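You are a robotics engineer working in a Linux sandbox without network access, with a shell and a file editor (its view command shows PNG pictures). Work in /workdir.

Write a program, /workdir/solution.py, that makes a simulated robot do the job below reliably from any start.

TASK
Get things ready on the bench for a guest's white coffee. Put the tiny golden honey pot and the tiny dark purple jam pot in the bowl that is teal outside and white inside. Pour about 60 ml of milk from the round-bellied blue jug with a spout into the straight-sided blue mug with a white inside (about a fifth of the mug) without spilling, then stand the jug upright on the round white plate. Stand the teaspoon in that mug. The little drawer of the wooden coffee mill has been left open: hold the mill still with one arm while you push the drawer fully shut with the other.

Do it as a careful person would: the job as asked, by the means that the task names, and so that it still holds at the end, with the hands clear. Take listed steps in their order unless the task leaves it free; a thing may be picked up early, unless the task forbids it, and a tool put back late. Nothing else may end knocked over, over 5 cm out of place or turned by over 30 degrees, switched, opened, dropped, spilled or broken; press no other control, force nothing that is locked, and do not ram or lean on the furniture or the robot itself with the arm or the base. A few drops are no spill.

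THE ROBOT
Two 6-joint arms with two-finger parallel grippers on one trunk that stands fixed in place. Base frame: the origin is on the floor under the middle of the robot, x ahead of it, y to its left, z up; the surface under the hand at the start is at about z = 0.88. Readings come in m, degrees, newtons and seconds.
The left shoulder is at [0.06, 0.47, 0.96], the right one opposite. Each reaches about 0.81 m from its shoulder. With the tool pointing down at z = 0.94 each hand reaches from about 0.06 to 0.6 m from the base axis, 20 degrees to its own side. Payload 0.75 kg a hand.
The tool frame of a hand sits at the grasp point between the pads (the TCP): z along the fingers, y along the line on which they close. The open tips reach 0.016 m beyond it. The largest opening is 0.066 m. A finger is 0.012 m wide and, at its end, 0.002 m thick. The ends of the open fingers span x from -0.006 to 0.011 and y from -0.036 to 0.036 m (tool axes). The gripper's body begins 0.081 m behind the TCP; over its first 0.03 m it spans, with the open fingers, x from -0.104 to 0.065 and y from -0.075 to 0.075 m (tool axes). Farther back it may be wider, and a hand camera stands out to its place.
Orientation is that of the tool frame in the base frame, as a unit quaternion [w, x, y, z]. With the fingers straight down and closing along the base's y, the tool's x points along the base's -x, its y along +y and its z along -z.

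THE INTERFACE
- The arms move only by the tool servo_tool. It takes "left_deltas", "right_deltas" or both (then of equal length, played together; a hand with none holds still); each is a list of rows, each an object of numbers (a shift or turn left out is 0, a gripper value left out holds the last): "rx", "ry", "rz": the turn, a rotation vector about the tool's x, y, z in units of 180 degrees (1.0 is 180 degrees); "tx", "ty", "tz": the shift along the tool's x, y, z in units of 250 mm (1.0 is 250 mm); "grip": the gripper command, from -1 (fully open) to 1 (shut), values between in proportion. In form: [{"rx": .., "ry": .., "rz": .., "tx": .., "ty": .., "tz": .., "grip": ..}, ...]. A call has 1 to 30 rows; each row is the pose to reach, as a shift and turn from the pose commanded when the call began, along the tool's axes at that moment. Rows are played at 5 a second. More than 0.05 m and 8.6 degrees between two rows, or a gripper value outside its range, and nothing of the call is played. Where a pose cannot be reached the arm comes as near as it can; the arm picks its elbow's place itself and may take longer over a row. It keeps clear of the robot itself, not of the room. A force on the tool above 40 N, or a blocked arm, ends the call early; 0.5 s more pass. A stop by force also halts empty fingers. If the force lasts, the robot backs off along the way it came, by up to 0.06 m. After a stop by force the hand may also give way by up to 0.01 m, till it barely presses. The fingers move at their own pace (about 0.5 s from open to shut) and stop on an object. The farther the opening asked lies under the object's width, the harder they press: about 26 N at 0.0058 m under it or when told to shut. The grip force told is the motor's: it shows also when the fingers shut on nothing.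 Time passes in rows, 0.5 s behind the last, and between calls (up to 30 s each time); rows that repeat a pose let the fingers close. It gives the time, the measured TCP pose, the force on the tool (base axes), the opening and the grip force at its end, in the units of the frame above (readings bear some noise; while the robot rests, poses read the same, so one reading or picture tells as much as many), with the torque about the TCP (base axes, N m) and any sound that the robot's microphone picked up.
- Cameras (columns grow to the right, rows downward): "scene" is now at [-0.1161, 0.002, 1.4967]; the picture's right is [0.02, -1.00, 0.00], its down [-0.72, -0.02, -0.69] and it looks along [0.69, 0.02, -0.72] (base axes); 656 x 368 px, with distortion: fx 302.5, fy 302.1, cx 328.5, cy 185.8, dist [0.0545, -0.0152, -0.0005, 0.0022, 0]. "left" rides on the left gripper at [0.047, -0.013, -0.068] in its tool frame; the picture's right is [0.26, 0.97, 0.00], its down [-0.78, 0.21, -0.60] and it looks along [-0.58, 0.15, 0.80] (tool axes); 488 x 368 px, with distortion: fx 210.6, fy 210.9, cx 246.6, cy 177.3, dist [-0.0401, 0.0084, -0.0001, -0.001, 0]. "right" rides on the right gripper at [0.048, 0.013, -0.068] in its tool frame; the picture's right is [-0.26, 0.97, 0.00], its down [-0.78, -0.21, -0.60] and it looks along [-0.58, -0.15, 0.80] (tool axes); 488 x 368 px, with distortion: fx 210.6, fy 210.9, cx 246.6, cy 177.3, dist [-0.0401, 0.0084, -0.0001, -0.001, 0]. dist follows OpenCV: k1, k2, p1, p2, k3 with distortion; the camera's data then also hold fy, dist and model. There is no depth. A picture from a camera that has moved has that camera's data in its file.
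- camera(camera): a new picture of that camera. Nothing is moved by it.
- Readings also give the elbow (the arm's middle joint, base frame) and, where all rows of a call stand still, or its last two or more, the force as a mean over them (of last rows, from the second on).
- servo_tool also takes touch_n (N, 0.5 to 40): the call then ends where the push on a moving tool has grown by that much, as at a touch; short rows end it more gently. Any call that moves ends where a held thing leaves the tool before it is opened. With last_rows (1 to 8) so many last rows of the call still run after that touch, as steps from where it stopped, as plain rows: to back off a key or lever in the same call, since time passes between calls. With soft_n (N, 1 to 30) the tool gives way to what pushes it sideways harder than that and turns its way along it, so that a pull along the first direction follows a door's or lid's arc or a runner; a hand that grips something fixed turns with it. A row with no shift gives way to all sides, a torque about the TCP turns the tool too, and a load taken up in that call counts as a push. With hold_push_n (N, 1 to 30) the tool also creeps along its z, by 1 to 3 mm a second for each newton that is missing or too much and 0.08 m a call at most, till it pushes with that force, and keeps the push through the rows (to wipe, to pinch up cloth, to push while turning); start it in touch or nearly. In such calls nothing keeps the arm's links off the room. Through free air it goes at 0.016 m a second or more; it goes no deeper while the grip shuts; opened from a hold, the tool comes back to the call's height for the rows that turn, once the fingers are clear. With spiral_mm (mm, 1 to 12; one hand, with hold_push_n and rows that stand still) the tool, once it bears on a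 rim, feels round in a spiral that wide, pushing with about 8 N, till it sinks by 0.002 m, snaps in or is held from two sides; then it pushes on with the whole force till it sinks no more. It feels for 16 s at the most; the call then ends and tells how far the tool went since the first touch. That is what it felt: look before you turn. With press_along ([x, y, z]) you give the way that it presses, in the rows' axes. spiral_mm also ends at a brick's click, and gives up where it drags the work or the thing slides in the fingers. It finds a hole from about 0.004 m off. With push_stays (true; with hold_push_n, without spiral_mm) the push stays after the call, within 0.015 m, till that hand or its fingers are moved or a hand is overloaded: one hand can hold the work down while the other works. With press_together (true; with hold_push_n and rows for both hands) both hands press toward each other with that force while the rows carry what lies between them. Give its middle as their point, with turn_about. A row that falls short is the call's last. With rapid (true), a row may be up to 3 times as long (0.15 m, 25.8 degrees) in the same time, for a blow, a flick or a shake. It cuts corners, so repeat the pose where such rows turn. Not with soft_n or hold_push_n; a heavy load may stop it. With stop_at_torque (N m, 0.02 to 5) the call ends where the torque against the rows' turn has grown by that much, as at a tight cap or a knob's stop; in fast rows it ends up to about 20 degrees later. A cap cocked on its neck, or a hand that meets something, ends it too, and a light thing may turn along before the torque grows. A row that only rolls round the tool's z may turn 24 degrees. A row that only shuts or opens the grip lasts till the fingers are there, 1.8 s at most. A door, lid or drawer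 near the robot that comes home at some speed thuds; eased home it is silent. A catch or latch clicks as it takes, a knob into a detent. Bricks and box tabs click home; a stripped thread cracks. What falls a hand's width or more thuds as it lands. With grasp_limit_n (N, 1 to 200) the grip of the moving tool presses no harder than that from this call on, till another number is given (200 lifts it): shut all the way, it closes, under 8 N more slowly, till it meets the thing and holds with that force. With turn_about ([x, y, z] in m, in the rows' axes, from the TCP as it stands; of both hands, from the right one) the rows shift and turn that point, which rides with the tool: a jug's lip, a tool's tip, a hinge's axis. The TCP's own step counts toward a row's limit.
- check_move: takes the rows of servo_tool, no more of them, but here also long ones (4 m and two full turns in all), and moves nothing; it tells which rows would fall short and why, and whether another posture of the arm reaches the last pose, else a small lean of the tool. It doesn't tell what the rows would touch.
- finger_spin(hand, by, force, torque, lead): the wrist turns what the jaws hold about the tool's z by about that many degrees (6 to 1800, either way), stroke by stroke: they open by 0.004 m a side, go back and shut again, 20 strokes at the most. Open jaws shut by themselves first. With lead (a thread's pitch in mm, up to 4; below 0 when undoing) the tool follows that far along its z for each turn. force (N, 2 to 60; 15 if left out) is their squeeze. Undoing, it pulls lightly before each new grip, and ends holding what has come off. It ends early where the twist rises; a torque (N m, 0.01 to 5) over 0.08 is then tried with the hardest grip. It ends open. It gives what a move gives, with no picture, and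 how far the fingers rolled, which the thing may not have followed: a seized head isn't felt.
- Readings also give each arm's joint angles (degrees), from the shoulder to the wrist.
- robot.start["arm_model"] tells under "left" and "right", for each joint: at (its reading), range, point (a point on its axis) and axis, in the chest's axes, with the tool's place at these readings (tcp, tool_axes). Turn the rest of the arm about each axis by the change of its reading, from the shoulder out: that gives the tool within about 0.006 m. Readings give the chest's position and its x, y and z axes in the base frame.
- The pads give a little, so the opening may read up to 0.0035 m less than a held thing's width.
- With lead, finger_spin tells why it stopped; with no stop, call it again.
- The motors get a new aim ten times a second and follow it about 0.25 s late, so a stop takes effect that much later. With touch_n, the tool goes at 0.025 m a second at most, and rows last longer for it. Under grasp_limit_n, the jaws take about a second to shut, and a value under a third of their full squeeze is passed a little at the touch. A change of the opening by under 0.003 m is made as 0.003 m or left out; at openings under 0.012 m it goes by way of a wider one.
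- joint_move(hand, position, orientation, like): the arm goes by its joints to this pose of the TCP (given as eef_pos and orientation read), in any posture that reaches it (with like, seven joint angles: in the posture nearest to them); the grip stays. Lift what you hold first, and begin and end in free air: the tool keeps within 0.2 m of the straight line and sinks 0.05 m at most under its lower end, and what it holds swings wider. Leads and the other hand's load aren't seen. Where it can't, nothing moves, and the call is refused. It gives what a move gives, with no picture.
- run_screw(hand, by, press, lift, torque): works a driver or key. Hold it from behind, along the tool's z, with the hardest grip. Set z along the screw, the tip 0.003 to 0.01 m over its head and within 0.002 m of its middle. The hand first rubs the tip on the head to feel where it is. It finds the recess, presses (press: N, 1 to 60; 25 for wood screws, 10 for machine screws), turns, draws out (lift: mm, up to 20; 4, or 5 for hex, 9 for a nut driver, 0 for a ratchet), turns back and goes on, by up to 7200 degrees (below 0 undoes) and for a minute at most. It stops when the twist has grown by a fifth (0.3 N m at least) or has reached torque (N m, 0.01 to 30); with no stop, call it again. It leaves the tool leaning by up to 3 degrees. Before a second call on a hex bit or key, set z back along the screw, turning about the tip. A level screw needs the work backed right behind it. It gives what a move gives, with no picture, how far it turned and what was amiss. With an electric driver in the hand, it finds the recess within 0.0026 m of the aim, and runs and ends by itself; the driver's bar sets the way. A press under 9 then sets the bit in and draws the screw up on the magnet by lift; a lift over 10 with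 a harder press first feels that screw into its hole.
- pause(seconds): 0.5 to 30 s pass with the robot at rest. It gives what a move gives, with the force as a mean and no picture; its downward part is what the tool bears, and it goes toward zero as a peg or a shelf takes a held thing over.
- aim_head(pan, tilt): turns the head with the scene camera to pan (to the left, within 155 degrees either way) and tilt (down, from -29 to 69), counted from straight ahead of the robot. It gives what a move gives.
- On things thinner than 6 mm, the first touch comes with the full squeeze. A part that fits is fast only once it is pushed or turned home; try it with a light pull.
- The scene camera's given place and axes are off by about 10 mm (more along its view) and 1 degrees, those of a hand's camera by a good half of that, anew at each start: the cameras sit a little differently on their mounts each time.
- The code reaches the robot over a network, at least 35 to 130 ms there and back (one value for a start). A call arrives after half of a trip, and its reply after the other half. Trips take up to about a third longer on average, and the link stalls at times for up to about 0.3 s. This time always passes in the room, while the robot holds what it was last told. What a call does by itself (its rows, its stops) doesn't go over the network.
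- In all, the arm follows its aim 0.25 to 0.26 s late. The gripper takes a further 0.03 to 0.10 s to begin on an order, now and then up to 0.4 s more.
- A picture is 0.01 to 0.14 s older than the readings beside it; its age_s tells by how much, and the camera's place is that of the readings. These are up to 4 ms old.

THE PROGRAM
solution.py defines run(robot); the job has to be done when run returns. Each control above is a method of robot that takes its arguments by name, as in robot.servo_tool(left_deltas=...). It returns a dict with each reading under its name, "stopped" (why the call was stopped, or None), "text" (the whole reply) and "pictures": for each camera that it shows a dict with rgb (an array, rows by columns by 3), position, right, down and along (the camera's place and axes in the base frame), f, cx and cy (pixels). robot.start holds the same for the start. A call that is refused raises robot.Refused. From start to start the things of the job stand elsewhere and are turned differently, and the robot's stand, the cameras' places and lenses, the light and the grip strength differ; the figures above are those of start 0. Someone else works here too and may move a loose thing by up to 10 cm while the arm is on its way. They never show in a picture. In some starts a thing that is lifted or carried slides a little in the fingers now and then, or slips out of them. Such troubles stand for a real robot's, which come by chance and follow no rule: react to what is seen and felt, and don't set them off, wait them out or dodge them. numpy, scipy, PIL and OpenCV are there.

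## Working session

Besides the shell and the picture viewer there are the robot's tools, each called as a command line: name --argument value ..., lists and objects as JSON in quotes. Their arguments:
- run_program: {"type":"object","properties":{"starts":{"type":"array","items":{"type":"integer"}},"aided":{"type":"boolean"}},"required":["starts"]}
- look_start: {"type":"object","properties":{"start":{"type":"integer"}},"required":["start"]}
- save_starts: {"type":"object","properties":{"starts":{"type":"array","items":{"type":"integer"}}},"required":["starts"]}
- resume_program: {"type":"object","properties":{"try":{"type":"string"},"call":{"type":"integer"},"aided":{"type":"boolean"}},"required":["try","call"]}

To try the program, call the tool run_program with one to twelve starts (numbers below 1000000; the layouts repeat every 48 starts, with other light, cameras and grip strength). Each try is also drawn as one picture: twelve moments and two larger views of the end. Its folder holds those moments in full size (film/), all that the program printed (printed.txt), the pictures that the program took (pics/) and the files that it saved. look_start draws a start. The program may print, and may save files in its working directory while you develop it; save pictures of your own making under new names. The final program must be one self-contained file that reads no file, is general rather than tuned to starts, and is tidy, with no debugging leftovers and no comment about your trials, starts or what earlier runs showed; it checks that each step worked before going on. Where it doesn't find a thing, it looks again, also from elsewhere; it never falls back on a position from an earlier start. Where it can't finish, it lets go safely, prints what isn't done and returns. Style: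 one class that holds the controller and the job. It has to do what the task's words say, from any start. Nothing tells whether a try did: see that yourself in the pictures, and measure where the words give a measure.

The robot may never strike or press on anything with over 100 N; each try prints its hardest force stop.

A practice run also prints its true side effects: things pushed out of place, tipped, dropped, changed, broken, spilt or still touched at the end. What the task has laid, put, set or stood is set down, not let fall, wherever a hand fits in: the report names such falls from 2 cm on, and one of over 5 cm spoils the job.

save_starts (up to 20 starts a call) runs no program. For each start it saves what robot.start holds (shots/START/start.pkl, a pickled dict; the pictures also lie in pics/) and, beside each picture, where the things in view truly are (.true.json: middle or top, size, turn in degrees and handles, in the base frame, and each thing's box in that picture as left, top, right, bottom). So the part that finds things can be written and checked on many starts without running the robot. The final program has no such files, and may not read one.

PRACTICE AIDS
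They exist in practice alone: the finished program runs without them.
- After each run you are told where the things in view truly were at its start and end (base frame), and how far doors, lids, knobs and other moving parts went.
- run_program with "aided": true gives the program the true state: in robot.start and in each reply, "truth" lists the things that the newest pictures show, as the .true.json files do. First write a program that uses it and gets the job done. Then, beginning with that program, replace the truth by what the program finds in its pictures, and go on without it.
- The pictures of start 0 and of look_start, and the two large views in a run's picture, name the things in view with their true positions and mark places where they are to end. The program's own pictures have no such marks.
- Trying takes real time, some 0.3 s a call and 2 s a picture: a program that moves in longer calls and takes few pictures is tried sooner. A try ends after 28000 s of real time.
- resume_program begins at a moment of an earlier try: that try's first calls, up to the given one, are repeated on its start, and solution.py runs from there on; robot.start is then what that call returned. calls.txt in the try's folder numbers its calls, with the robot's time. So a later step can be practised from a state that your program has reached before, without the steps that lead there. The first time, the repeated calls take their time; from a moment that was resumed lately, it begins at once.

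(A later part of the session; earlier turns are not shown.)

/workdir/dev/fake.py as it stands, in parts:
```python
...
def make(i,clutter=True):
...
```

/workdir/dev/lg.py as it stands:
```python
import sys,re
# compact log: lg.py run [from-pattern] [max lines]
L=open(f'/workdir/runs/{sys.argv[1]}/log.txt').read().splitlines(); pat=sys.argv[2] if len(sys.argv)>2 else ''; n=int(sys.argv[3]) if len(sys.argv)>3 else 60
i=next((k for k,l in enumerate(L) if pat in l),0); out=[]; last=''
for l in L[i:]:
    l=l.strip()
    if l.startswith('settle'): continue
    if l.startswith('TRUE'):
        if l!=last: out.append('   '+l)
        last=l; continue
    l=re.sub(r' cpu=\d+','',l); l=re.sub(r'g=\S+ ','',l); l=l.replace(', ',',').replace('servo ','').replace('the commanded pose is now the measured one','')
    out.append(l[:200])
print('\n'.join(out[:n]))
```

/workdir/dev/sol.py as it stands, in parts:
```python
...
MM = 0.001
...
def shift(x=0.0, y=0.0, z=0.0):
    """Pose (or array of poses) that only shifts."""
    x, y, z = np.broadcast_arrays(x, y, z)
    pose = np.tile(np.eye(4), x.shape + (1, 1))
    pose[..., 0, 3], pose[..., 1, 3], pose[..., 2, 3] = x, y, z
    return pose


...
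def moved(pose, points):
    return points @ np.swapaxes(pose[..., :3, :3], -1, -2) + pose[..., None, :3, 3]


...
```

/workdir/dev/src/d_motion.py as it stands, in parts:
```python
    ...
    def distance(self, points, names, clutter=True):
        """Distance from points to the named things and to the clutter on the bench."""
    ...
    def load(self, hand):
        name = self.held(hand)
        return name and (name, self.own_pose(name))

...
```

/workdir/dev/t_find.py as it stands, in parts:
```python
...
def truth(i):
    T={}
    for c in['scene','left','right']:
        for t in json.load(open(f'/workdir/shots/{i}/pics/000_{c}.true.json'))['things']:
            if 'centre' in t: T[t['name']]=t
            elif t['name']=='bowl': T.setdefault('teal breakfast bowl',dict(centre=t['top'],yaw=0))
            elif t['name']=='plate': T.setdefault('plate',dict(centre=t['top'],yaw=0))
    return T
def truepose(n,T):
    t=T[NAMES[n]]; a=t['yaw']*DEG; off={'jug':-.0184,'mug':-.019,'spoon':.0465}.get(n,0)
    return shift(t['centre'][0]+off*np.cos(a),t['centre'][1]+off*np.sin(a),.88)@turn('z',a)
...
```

View /workdir/dev/v.png

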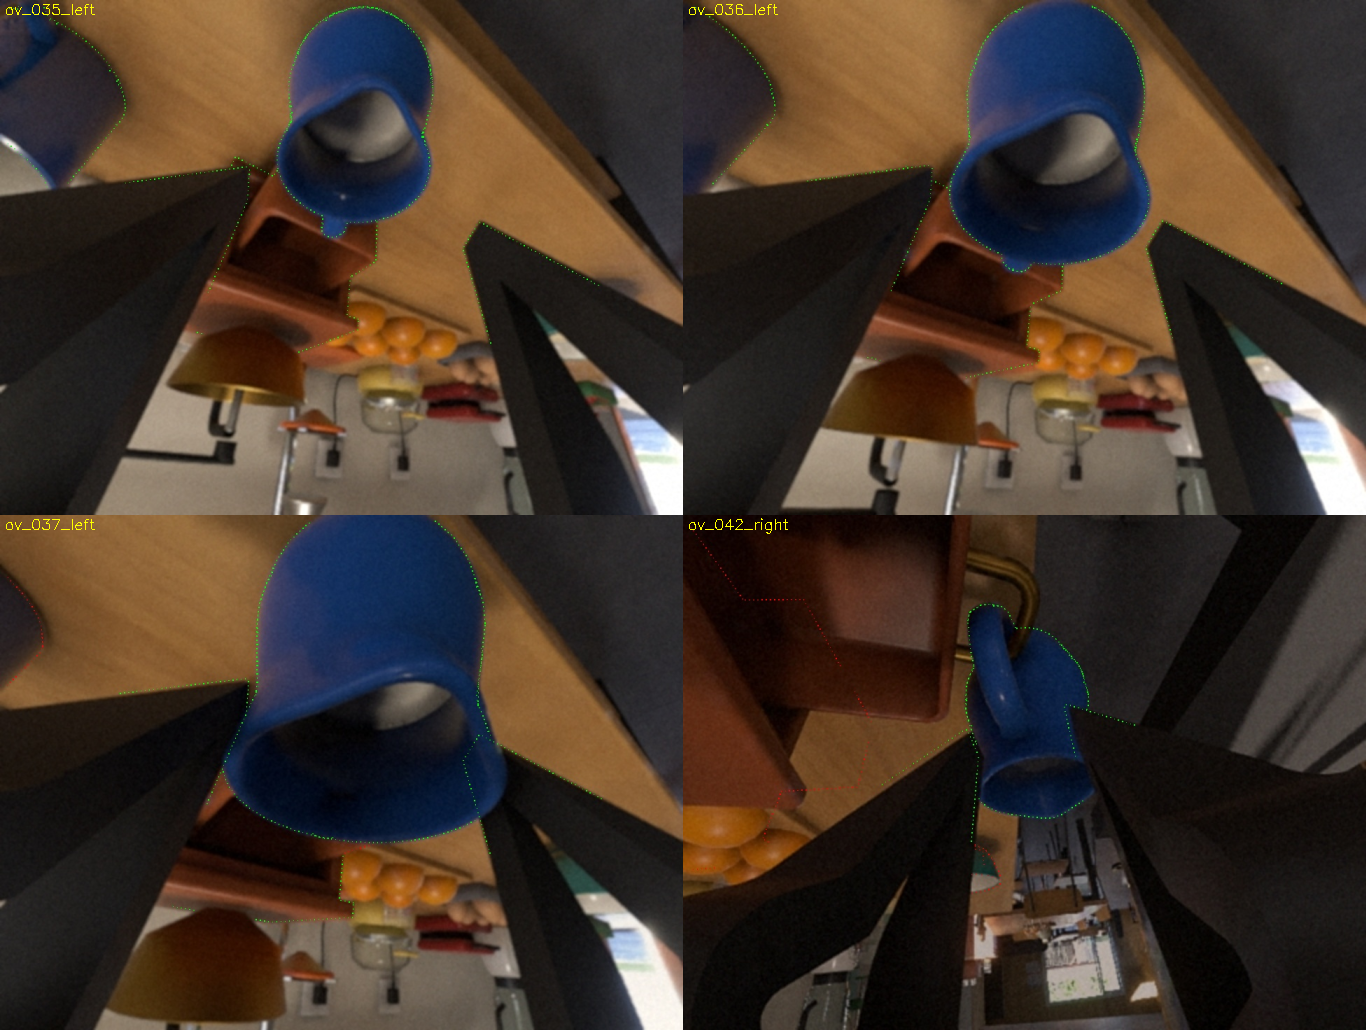

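```bash
cd /workdir/dev; export OMP_NUM_THREADS=1; cat > t_link.py <<'E'
from fake import *
def dense(P,closed=False):
    P=np.array(P,float)*MM
    if closed: P=np.r_[P,P[:1]]
    return np.concatenate([np.linspace(a,b,12,endpoint=False) for a,b in zip(P,P[1:])])
jh=[(26,0,87),(52,0,89),(68,0,79),(71.4,0,62),(59.4,0,41.5),(35.5,0,24)]; dh=[(-20,-60,48),(-20,-80,48),(-13,-88,48),(13,-88,48),(20,-80,48),(20,-60,48)]
for i in range(48):
    T=truth(i); jug,mill=truepose('jug',T),truepose('mill',T)@shift(y=-.06)
    a,b=moved(jug,dense(jh,1)),moved(mill,dense(dh,1)); da,db=np.roll(a,-1,0)-a,np.roll(b,-1,0)-b; r=a[:,None]-b
    lk=(np.cross(da[:,None],db)*r).sum(-1)/np.linalg.norm(r,axis=-1)**3; 
    J,R=make(i,False); B=J.things['jug'].balls
    g=[(J.distance(moved(shift(z=z)@jug,B[:,:3]),['mill','drawer'],False)-B[:,3]).min()*1e3 for z in(0,.03)]
    if g[0]<12 or g[1]<12: print(i,'link',round(lk.sum()/4/np.pi,2),'handle dist',round(np.linalg.norm(r,axis=-1).min()*1e3),'gap',np.round(g))
E
python3 t_link.py; python3 - <<'E'
import cv2
a=cv2.imread('/workdir/runs/016_start103/pics/000_left.png');b=cv2.imread('/workdir/runs/016_start103/pics/000_right.png');c=cv2.imread('/workdir/runs/016_start103/pics/000_scene.png')
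import json
for n in('left','right','scene'):
    for t in json.load(open(f'/workdir/shots/7/pics/000_{n}.true.json'))['things']:
        if 'jug' in t['name'] or 'drawer' in t['name']: print(n,t)
E
```

```text
5 link 0.0 handle dist 61 gap [5. 1.]
6 link -0.0 handle dist 38 gap [1. 3.]
7 link -0.99 handle dist 11 gap [-19.  -1.]
12 link 0.0 handle dist 61 gap [5. 1.]
15 link 0.0 handle dist 31 gap [ 3. 10.]
18 link -0.0 handle dist 67 gap [5. 5.]
20 link 0.0 handle dist 61 gap [5. 1.]
21 link -0.0 handle dist 32 gap [-4. -1.]
24 link 0.0 handle dist 61 gap [5. 1.]
27 link 0.0 handle dist 61 gap [5. 1.]
29 link 0.0 handle dist 61 gap [5. 1.]
33 link 0.0 handle dist 75 gap [5. 7.]
36 link 0.0 handle dist 61 gap [5. 1.]
38 link -1.0 handle dist 11 gap [-19.  -1.]
39 link 0.0 handle dist 61 gap [5. 1.]
40 link 0.0 handle dist 61 gap [5. 1.]
41 link -0.0 handle dist 49 gap [ 9. 11.]
45 link -0.0 handle dist 51 gap [11. 13.]
46 link 0.0 handle dist 61 gap [5. 1.]
left {'name': 'milk jug', 'centre': [0.423, 0.035, 0.93], 'size': [0.115, 0.075, 0.1], 'yaw': 23.0, 'tilt': 0, 'foot_top_z': [0.88, 0.98], 'handles': [[0.472, 0.056, 0.944]], 'box': [134, 99, 178, 173]}
left {'name': 'coffee mill drawer', 'centre': [0.529, 0.06, 0.921], 'handles': [[0.452, 0.06, 0.93]], 'moves': 'slides', 'axis': [-1.0, 0.0, 0.0], 'now': 0.06, 'shut_open': [0.0, 0.075], 'box': [147, 152, 200, 207]}
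right {'name': 'milk jug', 'centre': [0.423, 0.035, 0.93], 'size': [0.115, 0.075, 0.1], 'yaw': 23.0, 'tilt': 0, 'foot_top_z': [0.88, 0.98], 'handles': [[0.472, 0.056, 0.944]], 'box': [338, 102, 405, 142]}
right {'name': 'coffee mill drawer', 'centre': [0.529, 0.06, 0.921], 'handles': [[0.452, 0.06, 0.93]], 'moves': 'slides', 'axis': [-1.0, 0.0, 0.0], 'now': 0.06, 'shut_open': [0.0, 0.075]}
scene {'name': 'milk jug', 'centre': [0.423, 0.035, 0.93], 'size': [0.115, 0.075, 0.1], 'yaw': 23.0, 'tilt': 0, 'foot_top_z': [0.88, 0.98], 'handles': [[0.472, 0.056, 0.944]], 'box': [282, 206, 305, 242]}
scene {'name': 'coffee mill drawer', 'centre': [0.529, 0.06, 0.921], 'handles': [[0.452, 0.06, 0.93]], 'moves': 'slides', 'axis': [-1.0, 0.0, 0.0], 'now': 0.06, 'shut_open': [0.0, 0.075], 'box': [270, 191, 297, 219]}
```

```bash
cd /workdir; sed -i "s/l=l.replace(', ',',')/l=re.sub(r' +(left|right) joints allow.*?\\\\]','',l); l=re.sub(r': the force on the tool.*',' FORCE',l); l=l.replace(', ',',')/" dev/lg.py; python3 dev/lg.py 016_start106 "gripped jug" 30 | cut -c1-150; python3 dev/lg.py 016_start106 "STEP put the honey" 22 | grep -v "^#"| cut -c1-170;  python3 dev/lg.py 016_start71 "STEP put the honey" 40 | grep  "places\|GONE"| cut -c1-220; grep places runs/016_start106/log.txt | head -2
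```

```text
t=81.9 gripped jug 0.0062 33.5
#76 r n=3 t=83.6 p=[0.3914,0.033,0.965] w=0.0062 F=[12.7,13.9,3.1] q=[50,50,32,22,88,-65] stopped in row 3 (right hand) FORCE
#77 joint r n=0 t=84.5 p=[0.3922,0.0317,0.9637] w=0.0062 F=[-6.0,-8.0,-1.9] q=[50,50,32,21,88,-65]  stops so far: 1,the hardest at 40 N
#78 r n=2 t=85.5 p=[0.3918,0.033,0.9646] w=0.0062 F=[-22.8,-27.4,-11.7] q=[50,50,32,22,88,-65]  stops so far: 1,the hardest at 40 N
[44] t=85.5 right drawer:0.77 jug:0.94 mill:0.88
t=85.5 pour plan 0.0065 [320. -24.] [0.491 0.024 1.155]
#80 r n=23 t=87.3 p=[0.387,0.0293,0.9517] w=0.0059 F=[-23.4,-27.8,-11.7] q=[50,49,36,21,86,-64] stopped in row 3 (right hand) FORCE
#81 joint r n=0 t=88.2 p=[0.3893,0.0321,0.9547] w=0.0059 F=[-22.6,-27.1,-10.0] q=[50,49,36,21,86,-64]  stops so far: 2,the hardest at 40 N
#82 r n=30 t=89.9 p=[0.3867,0.0301,0.9552] w=0.0059 F=[8.6,10.4,3.1] q=[50,49,36,21,86,-64] stopped in row 4 (right hand) FORCE
#83 joint r n=0 t=90.8 p=[0.3891,0.0334,0.9592] w=0.0059 F=[-11.5,-15.1,-5.1] q=[50,49,35,21,86,-64]  stops so far: 3,the hardest at 40 N
#84 r n=30 t=92.7 p=[0.3857,0.0296,0.9588] w=0.0059 F=[-6.5,-7.1,-2.9] q=[50,48,36,21,86,-64] stopped in row 7 (right hand) FORCE
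#85 joint r n=0 t=93.6 p=[0.3877,0.0321,0.963] w=0.0059 F=[-23.0,-27.1,-10.3] q=[50,48,36,21,86,-64]  stops so far: 4,the hardest at 40 N
t=93.6 TROUBLE the right arm was stopped: stopped in row 7 (right hand) FORCE
[45] t=93.6 scene bowl:0.75 jug:0.76 mill:0.91 mug:0.86 plate:1.00 spoon:0.81
t=93.6 pour plan 0.0065 [320. -24.] [0.491 0.024 1.155]
#87 r n=23 t=95.6 p=[0.383,0.0261,0.9574] w=0.0059 F=[-23.8,-28.0,-12.8] q=[50,47,39,21,85,-64] stopped in row 3 (right hand) FORCE
#88 joint r n=0 t=96.4 p=[0.3858,0.0297,0.9613] w=0.0059 F=[-13.5,-16.8,-5.7] q=[50,47,38,21,85,-64]  stops so far: 5,the hardest at 40 N
#89 r n=30 t=97.9 p=[0.3829,0.0261,0.9597] w=0.0059 F=[-22.0,-25.9,-10.3] q=[50,46,40,21,85,-64] stopped in row 5 (right hand) FORCE
#90 joint r n=0 t=98.8 p=[0.3865,0.0301,0.9617] w=0.0059 F=[8.3,9.3,3.6] q=[50,47,39,21,84,-64]  stops so far: 6,the hardest at 40 N
#91 r n=30 t=101.0 p=[0.3831,0.0268,0.9642] w=0.0059 F=[-4.2,-6.0,-1.0] q=[50,46,39,21,85,-64] stopped in row 8 (right hand) FORCE
#92 joint r n=0 t=101.9 p=[0.3866,0.0294,0.9658] w=0.0059 F=[-1.6,-3.6,-1.5] q=[50,46,39,21,84,-64]  stops so far: 7,the hardest at 40 N
t=101.9 TROUBLE the right arm was stopped: stopped in row 8 (right hand) FORCE
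[46] t=101.9 scene bowl:0.76 jug:0.96 mill:0.93 mug:0.84 plate:1.00 spoon:0.81
t=101.9 pour plan 0.0065 [320. -24.] [0.491 0.024 1.155]
#94 r n=22 t=103.9 p=[0.3871,0.0162,0.9577] w=0.0059 F=[-21.0,-25.2,-10.7] q=[50,45,43,20,84,-64] stopped in row 3 (right hand) FORCE
#95 joint r n=0 t=104.8 p=[0.3887,0.0191,0.9591] w=0.0059 F=[-12.6,-12.7,-5.5] q=[50,45,42,20,83,-64]  stops so far: 8,the hardest at 40 N
#96 r n=30 t=111.4 p=[0.4414,-0.1669,1.1279] w=0.0059 F=[9.2,7.9,7.9] q=[38,22,47,1,100,-71]  stops so far: 8,the hardest at 40 N
#97 r n=14 t=114.8 p=[0.5285,-0.1613,1.042] w=0.0059 F=[-25.2,-17.7,-14.3] q=[35,33,47,-5,85,-85]  stops so far: 8,the hardest at 40 N
[47] t=114.8 right jug:0.71 plate:1.00 spoon:0.63
#99 l n=19 t=119.7 p=[0.4964,0.033,1.1414] w=0.0655 F=[-11.1,13.0,-6.7] q=[50,28,47,-19,63,-131]  stops so far: 8,the hardest at 40 N
t=3.6 STEP put the honey pot in the bowl
[3] t=4.8 scene
[4] t=4.8 scene bowl:0.73 drawer:0.80 jug:0.91 mill:0.84 mug:0.90 plate:0.86
[5] t=4.8 left bowl:0.57 drawer:0.93 jug:0.92 mill:0.79 mug:0.74
[6] t=4.8 right bowl:0.65 jug:0.88 mill:0.76 mug:0.87 plate:0.95
[7] t=4.8 scene honey:1.00 jam:0.89 spoon:0.83
[8] t=4.8 left bowl:0.56 drawer:0.93 honey:0.97 jam:0.97 jug:0.90 mill:0.79 mug:0.82 plate:0.82
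[9] t=4.8 right bowl:0.70 honey:1.00 jam:1.00 jug:0.87 mill:0.76 mug:0.88 plate:0.95 spoon:0.76
[10] t=4.8 scene drawer:0.80 mill:0.92
[11] t=4.8 left drawer:0.93 mill:0.81
[12] t=4.8 right mill:0.78
places plate=[ 455. -264.]/0 bowl=[462. 469.]/0 mu-84.]/180 ju 73.]/-66 mill=[548. 113.]/-21 drawer=[527.  58.]/-21 honey=[367. 307.]/0 jam=[486. 254.]/0 spoon=[ 365. -15
t=4.8 choose honey left 0.0199 [-0.  0. -1.] [-0.5   0.87  0.  ]
[13] t=13.2 left drawer:0.74 honey:0.81 jam:0.97 mill:0.87 mug:0.59
[14] t=17.1 left drawer:0.70 jam:0.98 mill:0.89 GONE honey
t=17.1 TROUBLE the honey is not where it was
places plate=[ 364. -332.]/-0 bowl=[395. 463.]/0 mu-88.]/88 ju110.]/6 mill=[608.  95.]/-21 drawer=[586.  40.]/-21 honey=[344. 196.]/-0 jam=[481. 285.]/0 spoon=[ 318. -149.]/-90
[13] t=13.6 left honey:0.95 jug:0.90 mug:0.65 plate:0.81 GONE spoon
[14] t=17.8 left jug:0.88 GONE honey spoon
places plate=[ 367. -333.]/0 bowl=[397. 461.]/0 mu-89.]/88 ju109.]/6 mill=[610.  95.]/-21 drawer=[589.  40.]/-21 honey=[423. 210.]/0 jam=[483. 283.]/0 spoon=[ 320. -151.]/-90
  places plate=[ 455. -264.]/0 bowl=[462. 469.]/0 mug=[475. -84.]/180 jug=[371.  73.]/-66 mill=[548. 113.]/-21 drawer=[527.  58.]/-21 honey=[367. 307.]/0 jam=[486. 254.]/0 spoon=[ 365. -150.]/-90
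  places plate=[ 457. -266.]/0 bowl=[467. 467.]/0 mug=[479. -86.]/179 jug=[374.  71.]/-66 mill=[552. 110.]/-21 drawer=[531.  55.]/-21 honey=[371. 213.]/-0 jam=[491. 252.]/0 spoon=[ 368. -152.]/-90
```

```bash
cd /workdir; for s in 85 90 106; do python3 dev/lg.py 016_start$s "STEP stand the teasp" 14 | grep -v "^#" | cut -c1-150 | head -6; done; grep -h "GONE.*spoon" runs/016_start{85,90,106}/log.txt
```

```text
t=144.6 STEP stand the teaspoon in the mug
[55] t=144.6 scene bowl:0.77 drawer:0.85 mill:0.90 mug:0.94 plate:1.00 spoon:0.83
t=144.6 choose spoon left 0.0438 [ 0.5   0.   -0.87] [-0.87  0.   -0.5 ]
[56] t=148.1 left plate:0.66
[57] t=151.5 left
t=147.6 STEP stand the teaspoon in the mug
[47] t=147.6 scene bowl:0.73 drawer:0.94 mill:0.88 mug:0.88 plate:0.88 spoon:0.72
t=147.6 choose spoon left 0.0394 [ 0.64  0.   -0.77] [-0.77  0.   -0.64]
[48] t=151.6 left mug:0.60 GONE spoon
t=151.6 TROUBLE the spoon is not where it was
[49] t=160.3 scene bowl:0.74 drawer:1.00 mill:0.90 mug:0.84 plate:0.90
t=171.0 STEP stand the teaspoon in the mug
[59] t=171.0 scene bowl:0.79 drawer:0.76 mill:0.91 mug:0.84 plate:0.90 spoon:0.78
t=171.0 choose spoon left 0.039 [ 0.64  0.   -0.77] [-0.77  0.   -0.64]
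[60] t=174.7 left mug:0.62
[61] t=180.6 left
  [58] t=155.0 cpu=12 left  GONE spoon
  [71] t=176.4 cpu=15 left  GONE spoon
  [84] t=193.0 cpu=17 left  GONE spoon
  [97] t=210.3 cpu=20 left  GONE spoon
  [110] t=227.9 cpu=23 left  GONE spoon
  [21] t=38.4 cpu=7 left drawer:0.41 jam:0.82 jug:0.95 mill:0.80 plate:0.96 GONE spoon
  [48] t=151.6 cpu=10 left mug:0.60 GONE spoon
  [60] t=171.4 cpu=13 left mug:0.65 GONE spoon
  [71] t=185.2 cpu=15 left mug:0.65 GONE spoon
  [83] t=199.2 cpu=18 left mug:0.47 GONE spoon
  [94] t=212.6 cpu=20 left mug:0.73 plate:0.94 GONE spoon
  [100] t=217.3 cpu=22 left bowl:0.48 drawer:0.62 mill:0.72 mug:0.68 plate:0.90 GONE spoon
  [109] t=233.7 cpu=23 left drawer:0.44 mill:0.83 mug:0.69 GONE spoon
  [124] t=268.1 cpu=24 left bowl:0.47 mill:0.76 mug:0.75 plate:0.89 GONE spoon
  [127] t=268.1 cpu=25 left bowl:0.47 mill:0.76 mug:0.76 plate:0.89 GONE spoon
  [17] t=22.1 cpu=7 left bowl:0.51 drawer:0.88 jam:0.97 jug:0.98 mill:0.85 mug:0.76 plate:0.95 GONE spoon
  [62] t=184.1 cpu=14 left mug:0.59 GONE spoon
  [77] t=222.8 cpu=17 left plate:1.00 GONE spoon
```

```bash
cd /workdir; ls; wc -l dev/src/*.py
```

```text
dev
pics
runs
shots
solution.py
start0
  211 dev/src/a_head.py
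  130 dev/src/b_state.py
  469 dev/src/c_vision.py
  271 dev/src/d_motion.py
  171 dev/src/e_handling.py
  409 dev/src/f_job.py
 1661 total
```

```bash
cd /workdir/dev; cat src/a_head.py src/b_state.py
```

```text
"""Get the bench ready for a guest's white coffee with a two-armed robot.

Every thing of the job is a small 3-D model. Its outline is fitted to the pictures, and one
Kalman filter holds the things' poses together with the errors of the cameras and the arms.
Grasps and paths are chosen by inverse kinematics and a clearance check on those models.
Lengths are in metres and angles in radians unless a name or a comment says otherwise.
"""
from itertools import product
from types import SimpleNamespace as Record

import cv2
import numpy as np
from scipy.sparse.csgraph import dijkstra
from scipy.spatial.transform import Rotation

MM = 0.001
DEG = np.pi / 180
BENCH = 0.88
HANDS = ("left", "right")

# The arms. Joint angles are kept in the right arm's sense of turning.
SHOULDER = {"left": np.array([0.06, 0.47, 0.96]), "right": np.array([0.06, -0.47, 0.96])}
SENSE = {"left": np.array([-1, 1, 1, -1, 1, -1]), "right": np.ones(6)}
UPPER_ARM, ELBOW_SET, FOREARM, HAND = 0.30585, 11.23 * DEG, 0.3, 0.2
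JOINT_LOW = np.array([-170, -100, 18, -168, 12, -171]) * DEG
JOINT_HIGH = np.array([170, 67, 172, 168, 123, 171]) * DEG
OPEN = 0.066
TIP = np.array([0.0025, 0.0, 0.016])

# Balls (x, y, z, radius in mm, tool frame) that cover a finger from its pad, and the hand.
FINGER_BALLS = np.array([[2.5, 1, 11, 5], [2.5, 3, 1, 7], [2, 6, -14, 10], [2, 10, -34, 15],
                         [0, 13, -60, 22]]) * MM
HAND_BALLS = np.array([[0, y, -103, 27] for y in (-52, -26, 0, 26, 52)]
                      + [[47, 0, -76, 26], [42, 0, -102, 24], [-82, 0, -108, 30], [-45, 0, -110, 22],
                         [0, 0, -140, 38], [0, 0, -172, 36], [0, 0, -200, 42]]) * MM

# Outer radius over height (mm) of the round things.
JUG_WALL = [(25, 0), (30, 8), (33.4, 20), (36.7, 33), (36.5, 46), (33.2, 60), (30.6, 70),
            (28.8, 80), (29.6, 90), (30.6, 100)]
JUG_LIP = np.array([-0.039, 0.0, 0.1])
MUG_RADIUS, MUG_FLOOR, MUG_RIM = 0.0333, 0.006, 0.088
HOPPER_RADIUS, HOPPER_RIM = 0.053, 0.165
MILL_CORNER, MILL_LID, DRAWER_FRONT, DRAWER_TRAVEL = 0.084, 0.104, 0.063, 0.076
BOWL_FLOOR, PLATE_FLOOR = 0.009, 0.005
SPOON_TIP, SPOON_END = np.array([[0.0227, 0.0, 0.0104], [-0.1164, 0.0, 0.003]])
MILK_ML = 60
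REST_TILT = 36 * DEG
ROOM = 0.014


def ramp(x, zero, one):
    return np.clip((x - zero) / (one - zero), 0, 1)


def shift(x=0.0, y=0.0, z=0.0):
    """Pose (or array of poses) that only shifts."""
    x, y, z = np.broadcast_arrays(x, y, z)
    pose = np.tile(np.eye(4), x.shape + (1, 1))
    pose[..., 0, 3], pose[..., 1, 3], pose[..., 2, 3] = x, y, z
    return pose


def turn(axis, angle):
    """Pose (or array of poses) that only turns, about "x", "y" or "z"."""
    i, j = {"x": (1, 2), "y": (2, 0), "z": (0, 1)}[axis]
    pose = np.tile(np.eye(4), np.shape(angle) + (1, 1))
    pose[..., i, i] = pose[..., j, j] = np.cos(angle)
    pose[..., j, i] = np.sin(angle)
    pose[..., i, j] = -np.sin(angle)
    return pose


def nudge(vector):
    """Pose from a shift and a rotation vector."""
    pose = np.eye(4)
    pose[:3, :3] = cv2.Rodrigues(np.array(vector[3:6], float))[0]
    pose[:3, 3] = vector[:3]
    return pose


def pointing(heading, lean, roll=0.0):
    """Tool that leans from straight down toward a heading; it closes level at roll 0 and pi."""
    return turn("z", heading) @ turn("y", np.pi - np.asarray(lean)) @ turn("z", roll)


def fingertips(x, z, heading, lean, roll):
    """Tool that points so, with the middle of its fingertips at x and z."""
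    return shift(x, 0.0, z) @ pointing(heading, lean, roll) @ shift(*-TIP)


def moved(pose, points):
    return points @ np.swapaxes(pose[..., :3, :3], -1, -2) + pose[..., None, :3, 3]


def heading_of(pose):
    return np.arctan2(pose[..., 1, 0] - pose[..., 0, 1], pose[..., 0, 0] + pose[..., 1, 1])


def apart(a, b):
    """Distance and angle between poses."""
    cosine = (np.einsum("...ij,...ij->...", a[..., :3, :3], b[..., :3, :3]) - 1) / 2
    return np.linalg.norm(a[..., :3, 3] - b[..., :3, 3], axis=-1), np.arccos(np.clip(cosine, -1, 1))


def tilt_of(pose):
    return np.arccos(np.clip(pose[2, 2], -1, 1))


def grid(*axes):
    """All combinations of the axes' values, as one flat array for each axis."""
    return np.array(list(product(*axes)), float).T


def ring(radius, z, count=32):
    angle = np.arange(count) * 2 * np.pi / count
    return np.c_[radius * np.cos(angle), radius * np.sin(angle), np.full(count, z)]


def lathe(colour, rings):
    return [(colour, np.r_[low, high]) for low, high in zip(rings, rings[1:])]


def block(colour, xs, ys, zs):
    return [(colour, np.array(list(product(xs, ys, zs)), float))]


def tube(colour, path, radius):
    ball = np.r_[ring(0.7, -0.7, 8), ring(1, 0, 8), ring(0.7, 0.7, 8), [[0, 0, 1], [0, 0, -1]]]
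    return lathe(colour, [ball * radius + point for point in path])


def thing_models():
    """The things of the job, in mm, with their feet at z = 0.

    pieces: convex, coloured point sets in drawing order ("any" hides and has no colour).
    solids: upright rounded boxes (x, y, half x, half y, rounding, bottom, top, wall if hollow).
    balls: balls (x, y, z, radius) that cover the thing while it is carried.
    blob: colour, height and radius of the patch by which the thing is first spotted.
    turns: how many headings to try; a handle, the spoon's bowl and the crank point along x.
    """
    def rings(wall):
        return [ring(*point) for point in wall]

    def pot(colour):
        return Record(
            pieces=lathe(colour, rings([(18.1, 1), (19.6, 32)]))
            + lathe("any", rings([(20.5, 32), (20.5, 40.5)])) + [("white", ring(19.3, 41))],
            solids=[(0, 0, 0, 0, 21, 0, 41)], balls=[(0, 0, 14, 23), (0, 0, 28, 23)],
            blob=("white", 41, 19), turns=1)

    jug = rings(JUG_WALL)
    for points in jug:
        side = np.arctan2(points[:, 1], -points[:, 0])
        points[:, 0] -= 8.5 * np.exp(-(side / 0.33) ** 2) * ramp(points[:, 2], 70, 100) ** 2
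    jug_handle = [(26, 0, 87), (52, 0, 89), (68, 0, 79), (71.4, 0, 62), (59.4, 0, 41.5), (35.5, 0, 24)]
    mug_handle = [(38, 0, 73), (60, 0, 72), (68.3, 0, 64), (69, 0, 36.5), (61, 0, 25), (40, 0, 18)]
    drawer_handle = [(-20, -60, 50), (-20, -80, 50), (-13, -88, 50), (13, -88, 50), (20, -80, 50),
                     (20, -60, 50)]
    models = {
        "plate": Record(
            pieces=[("white", ring(110.2, 18, 48))],
            solids=[(0, 0, 0, 0, 110, 0, 22)], blob=("white", 18, 110), turns=1),
        "bowl": Record(
            pieces=lathe("teal", rings([(30, 0), (49, 12), (59, 28), (66.7, 45), (72, 62)]))
            + [("white", ring(69.5, 62))],
            solids=[(0, 0, 0, 0, 73, 40, 63, 11), (0, 0, 0, 0, 66, 22, 40, 15), (0, 0, 0, 0, 55, 0, 22, 13)],
            blob=("white", 62, 70), turns=1),
        "mug": Record(
            pieces=tube("blue", mug_handle, (4.6, 5.5, 4.6))
            + lathe("blue", rings([(34, 0), (37.6, 6), (38.6, 87.5)])) + [("white", ring(35.2, 87.5))],
            solids=[(0, 0, 0, 0, 39, 0, 88, 4), (55, 0, 15, 0, 6, 14, 78)],
            blob=("white", 88, 35), turns=24),
        "jug": Record(
            pieces=tube("blue", jug_handle, (3.8, 6.5, 3.8)) + lathe("blue", jug)
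            + [("any", ring(25, 100))],
            solids=[(0, 0, 0, 0, 37, 0, 64), (-4, 0, 4, 0, 31, 64, 100), (50, 0, 19, 0, 7, 20, 94)],
            balls=[(0, 0, 21, 33), (0, 0, 40, 37), (0, 0, 62, 32), (0, 0, 85, 33), (56, 0, 74, 21), (50, 0, 44, 20)],
            blob=("blue", 55, 45), turns=24),
        "mill": Record(
            pieces=block("wood", (-74, 74), (-74, 74), (0, 10))
            + block("wood", (-59.3, 59.3), (-59.3, 59.3), (10, 99))
            + block("wood", (-66.5, 66.5), (-66.5, 66.5), (99, 108.3))
            + lathe("any", rings([(16, 112), (42.7, 129), (53.5, 165)])) + [("gold", ring(53.5, 165))]
            + tube("any", [(0, 60, 110), (0, 60, 180), (0, 0, 188), (0, 0, 198), (85, 0, 198)], 7)
            + tube("any", [(85, 0, 210), (85, 0, 238)], 13),
            solids=[(0, 0, 75, 75, 0, 0, 11), (0, 0, 60, 60, 0, 0, 99), (0, 0, 67, 67, 0, 99, 109),
                    (0, 60, 0, 0, 7, 109, 190), (0, 30, 0, 30, 7, 178, 194), (0, 0, 0, 0, 9, 109, 206),
                    (42, 0, 42, 0, 8, 191, 205), (85, 0, 0, 0, 14, 200, 255),
                    (0, 0, 0, 0, 54, 150, 165, 4), (0, 0, 0, 0, 49, 125, 150, 5)],
            blob=("wood", 60, 80), turns=24),
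        "drawer": Record(
            pieces=block("wood", (-43.9, 43.9), (-57.5, 0), (21.7, 72.3))
            + tube("any", drawer_handle, 4),
            solids=[(0, -29, 44, 29, 0, 21, 73), (0, -75, 21, 14, 4, 45, 55)], blob=None, turns=1),
        "honey": pot("gold"),
        "jam": pot("purple"),
        "spoon": Record(
            pieces=[("steel", np.array([[-116.4, -4.4, 3], [-116.4, 4.4, 3], [-22, -2.1, 13], [-22, 2.1, 13]])),
                    ("steel", ring(1, 10.4) * (22.7, 14, 1))],
            solids=[(-46, 0, 58, 0, 13, 0, 14)],
            balls=[(7, 0, 8, 16), (-8, 0, 8, 15)] + [(x, 0, 8, 8) for x in range(-30, -115, -14)],
            blob=("steel", 10, 16), turns=48),
    }
    for name, model in models.items():
        model.sure = 0.3
        model.pieces = [(colour, points * MM) for colour, points in model.pieces]
        model.solids = np.array([(solid + (0,))[:8] for solid in model.solids]) * MM
        model.balls = np.array(getattr(model, "balls", [])) * MM
    return models


class CoffeeJob:
    """The controller and the job."""

    def __init__(self, robot):
        self.robot = robot
        self.now = robot.start
        self.random = np.random.default_rng(0)
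        self.things = thing_models()
        self.clutter = None
        self.bench_front = np.inf
        self.bench_colour = {}
        self.mount = {}
        self.last_view = {}
        self.uncalibrated = set(HANDS)
        self.doubted = set()
        self.command = {}
        self.opening = {hand: OPEN for hand in HANDS}
        self.least_width = {}
        self.rising = {hand: np.ones(6, bool) for hand in HANDS}
        self.trim = {hand: np.zeros((2, 6)) for hand in HANDS}
        self.poured = Record(ml=0.0, tilt=45 * DEG)

        def spread(shift_mm, turn_deg):
            return np.r_[np.broadcast_to(shift_mm, 3) * MM, np.broadcast_to(turn_deg, 3) * DEG]

        blocks = {"scene": spread((6, 6, 12), 0.8)}
        for hand in HANDS:
            blocks[hand] = spread((4.5, 4.5, 7), 0.5)
            blocks[hand + " base"] = spread(2.5, 0.5)
            blocks[hand + " joints"] = np.array([0.8, 0.7, 0.8, 2.5, 1.8, 1.5]) * DEG
        for name, thing in self.things.items():
            blocks[name] = spread(1, 1)
            thing.pose, thing.holder = None, None
        self.slot = {name: np.arange(6 * i, 6 * i + 6) for i, name in enumerate(blocks)}
        self.state = np.zeros(6 * len(blocks))
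        self.covariance = np.diag(np.concatenate(list(blocks.values())) ** 2)

    # ------------------------------------------------------------------ kinematics and state

    def joints(self, hand):
        return np.delete(self.now[hand + "_joint angles"], 2) * DEG * SENSE[hand]

    def width(self, hand):
        return self.now[hand + "_width"]

    @staticmethod
    def links(base, q):
        """Elbow frame and tool pose of an arm that stands on a base pose."""
        elbow = base @ turn("z", q[..., 0]) @ turn("y", q[..., 1] + ELBOW_SET) @ shift(z=UPPER_ARM)
        elbow = elbow @ turn("y", q[..., 2] - ELBOW_SET)
        wrist = elbow @ shift(z=FOREARM) @ turn("z", q[..., 3]) @ turn("y", q[..., 4])
        return elbow, wrist @ turn("z", q[..., 5]) @ shift(z=HAND)

    def read_tool(self, hand, q):
        """Tool pose as the robot itself reckons it."""
        return self.links(shift(*SHOULDER[hand]), q)[1]

    def base(self, hand):
        return shift(*SHOULDER[hand]) @ nudge(self.state[self.slot[hand + " base"]])

    def tool(self, hand, q=None):
        """True tool pose at the joint readings q, by the calibration so far."""
        q = self.joints(hand) if q is None else q
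        return self.links(self.base(hand), q + self.state[self.slot[hand + " joints"]])[1]

    def solve(self, hand, poses):
        """Joint readings that give true tool poses; NaN where the arm doesn't reach."""
        local = np.linalg.inv(self.base(hand)) @ poses
        x, y, z = np.moveaxis((local @ shift(z=-HAND))[..., :3, 3], -1, 0)
        square = x * x + y * y + z * z
        bend = np.arccos(np.clip((square - UPPER_ARM ** 2 - FOREARM ** 2) / (2 * UPPER_ARM * FOREARM), -1, 1))
        lift = np.arctan2(np.hypot(x, y), z) - np.arctan2(FOREARM * np.sin(bend), UPPER_ARM + FOREARM * np.cos(bend))
        waist = np.arctan2(y, x)
        wrist = turn("y", -lift - bend) @ turn("z", -waist) @ local
        q = np.stack([waist, lift - ELBOW_SET, bend + ELBOW_SET,
                      np.arctan2(wrist[..., 1, 2], wrist[..., 0, 2]),
                      np.arccos(np.clip(wrist[..., 2, 2], -1, 1)),
                      np.arctan2(wrist[..., 2, 1], -wrist[..., 2, 0])], -1)
        q = q - self.state[self.slot[hand + " joints"]]
        return np.where(((q > JOINT_LOW) & (q < JOINT_HIGH)).all(-1, keepdims=True), q, np.nan)

    def known(self):
        return [name for name, thing in self.things.items()
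                if thing.pose is not None and self.things.get(thing.holder, thing).pose is not None]

    def own_pose(self, name):
        """A thing's pose in the frame of what holds it: the room, a hand or another thing."""
        return self.things[name].pose @ nudge(self.state[self.slot[name]])

    def frame(self, holder):
        return np.eye(4) if holder is None else self.tool(holder) if holder in HANDS else self.pose(holder)

    def pose(self, name):
        return self.frame(self.things[name].holder) @ self.own_pose(name)

    def held(self, hand):
        return next((name for name in self.known() if self.things[name].holder == hand), None)

    def assume(self, name, pose, shift_mm, turn_deg, holder=None):
        """Start a thing's estimate anew, with these spreads along and about its own axes."""
        self.things[name].pose, self.things[name].holder = pose, holder
        slot = self.slot[name]
        self.state[slot] = self.covariance[slot] = self.covariance[:, slot] = 0
        self.loosen(name, shift_mm, turn_deg)

    def forget(self, name):
        self.things[name].pose = self.things[name].holder = None

    def loosen(self, name, shift_mm, turn_deg):
        spread = np.r_[np.broadcast_to(shift_mm, 3) * MM, np.broadcast_to(turn_deg, 3) * DEG]
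        self.covariance[self.slot[name], self.slot[name]] += spread ** 2 + 1e-12

    def sensitivity(self, pose_of, names):
        """How a pose shifts and turns in the room with the named blocks of the state."""
        back = np.linalg.inv(pose_of())
        result = np.zeros((6, len(self.state)))
        for i in np.concatenate([self.slot[name] for name in names]):
            self.state[i] += 1e-6
            step = pose_of() @ back
            self.state[i] -= 1e-6
            result[:, i] = np.r_[step[:3, 3], step[2, 1], step[0, 2], step[1, 0]] / 1e-6
        return result

    def blocks_of(self, name):
        """The blocks of the state on which the pose of a camera or a thing depends."""
        holder = name if name in HANDS else self.things[name].holder if name in self.things else None
        if holder in HANDS:
            return [name, holder + " base", holder + " joints"]
        return [name] if holder is None else [name, holder]
```

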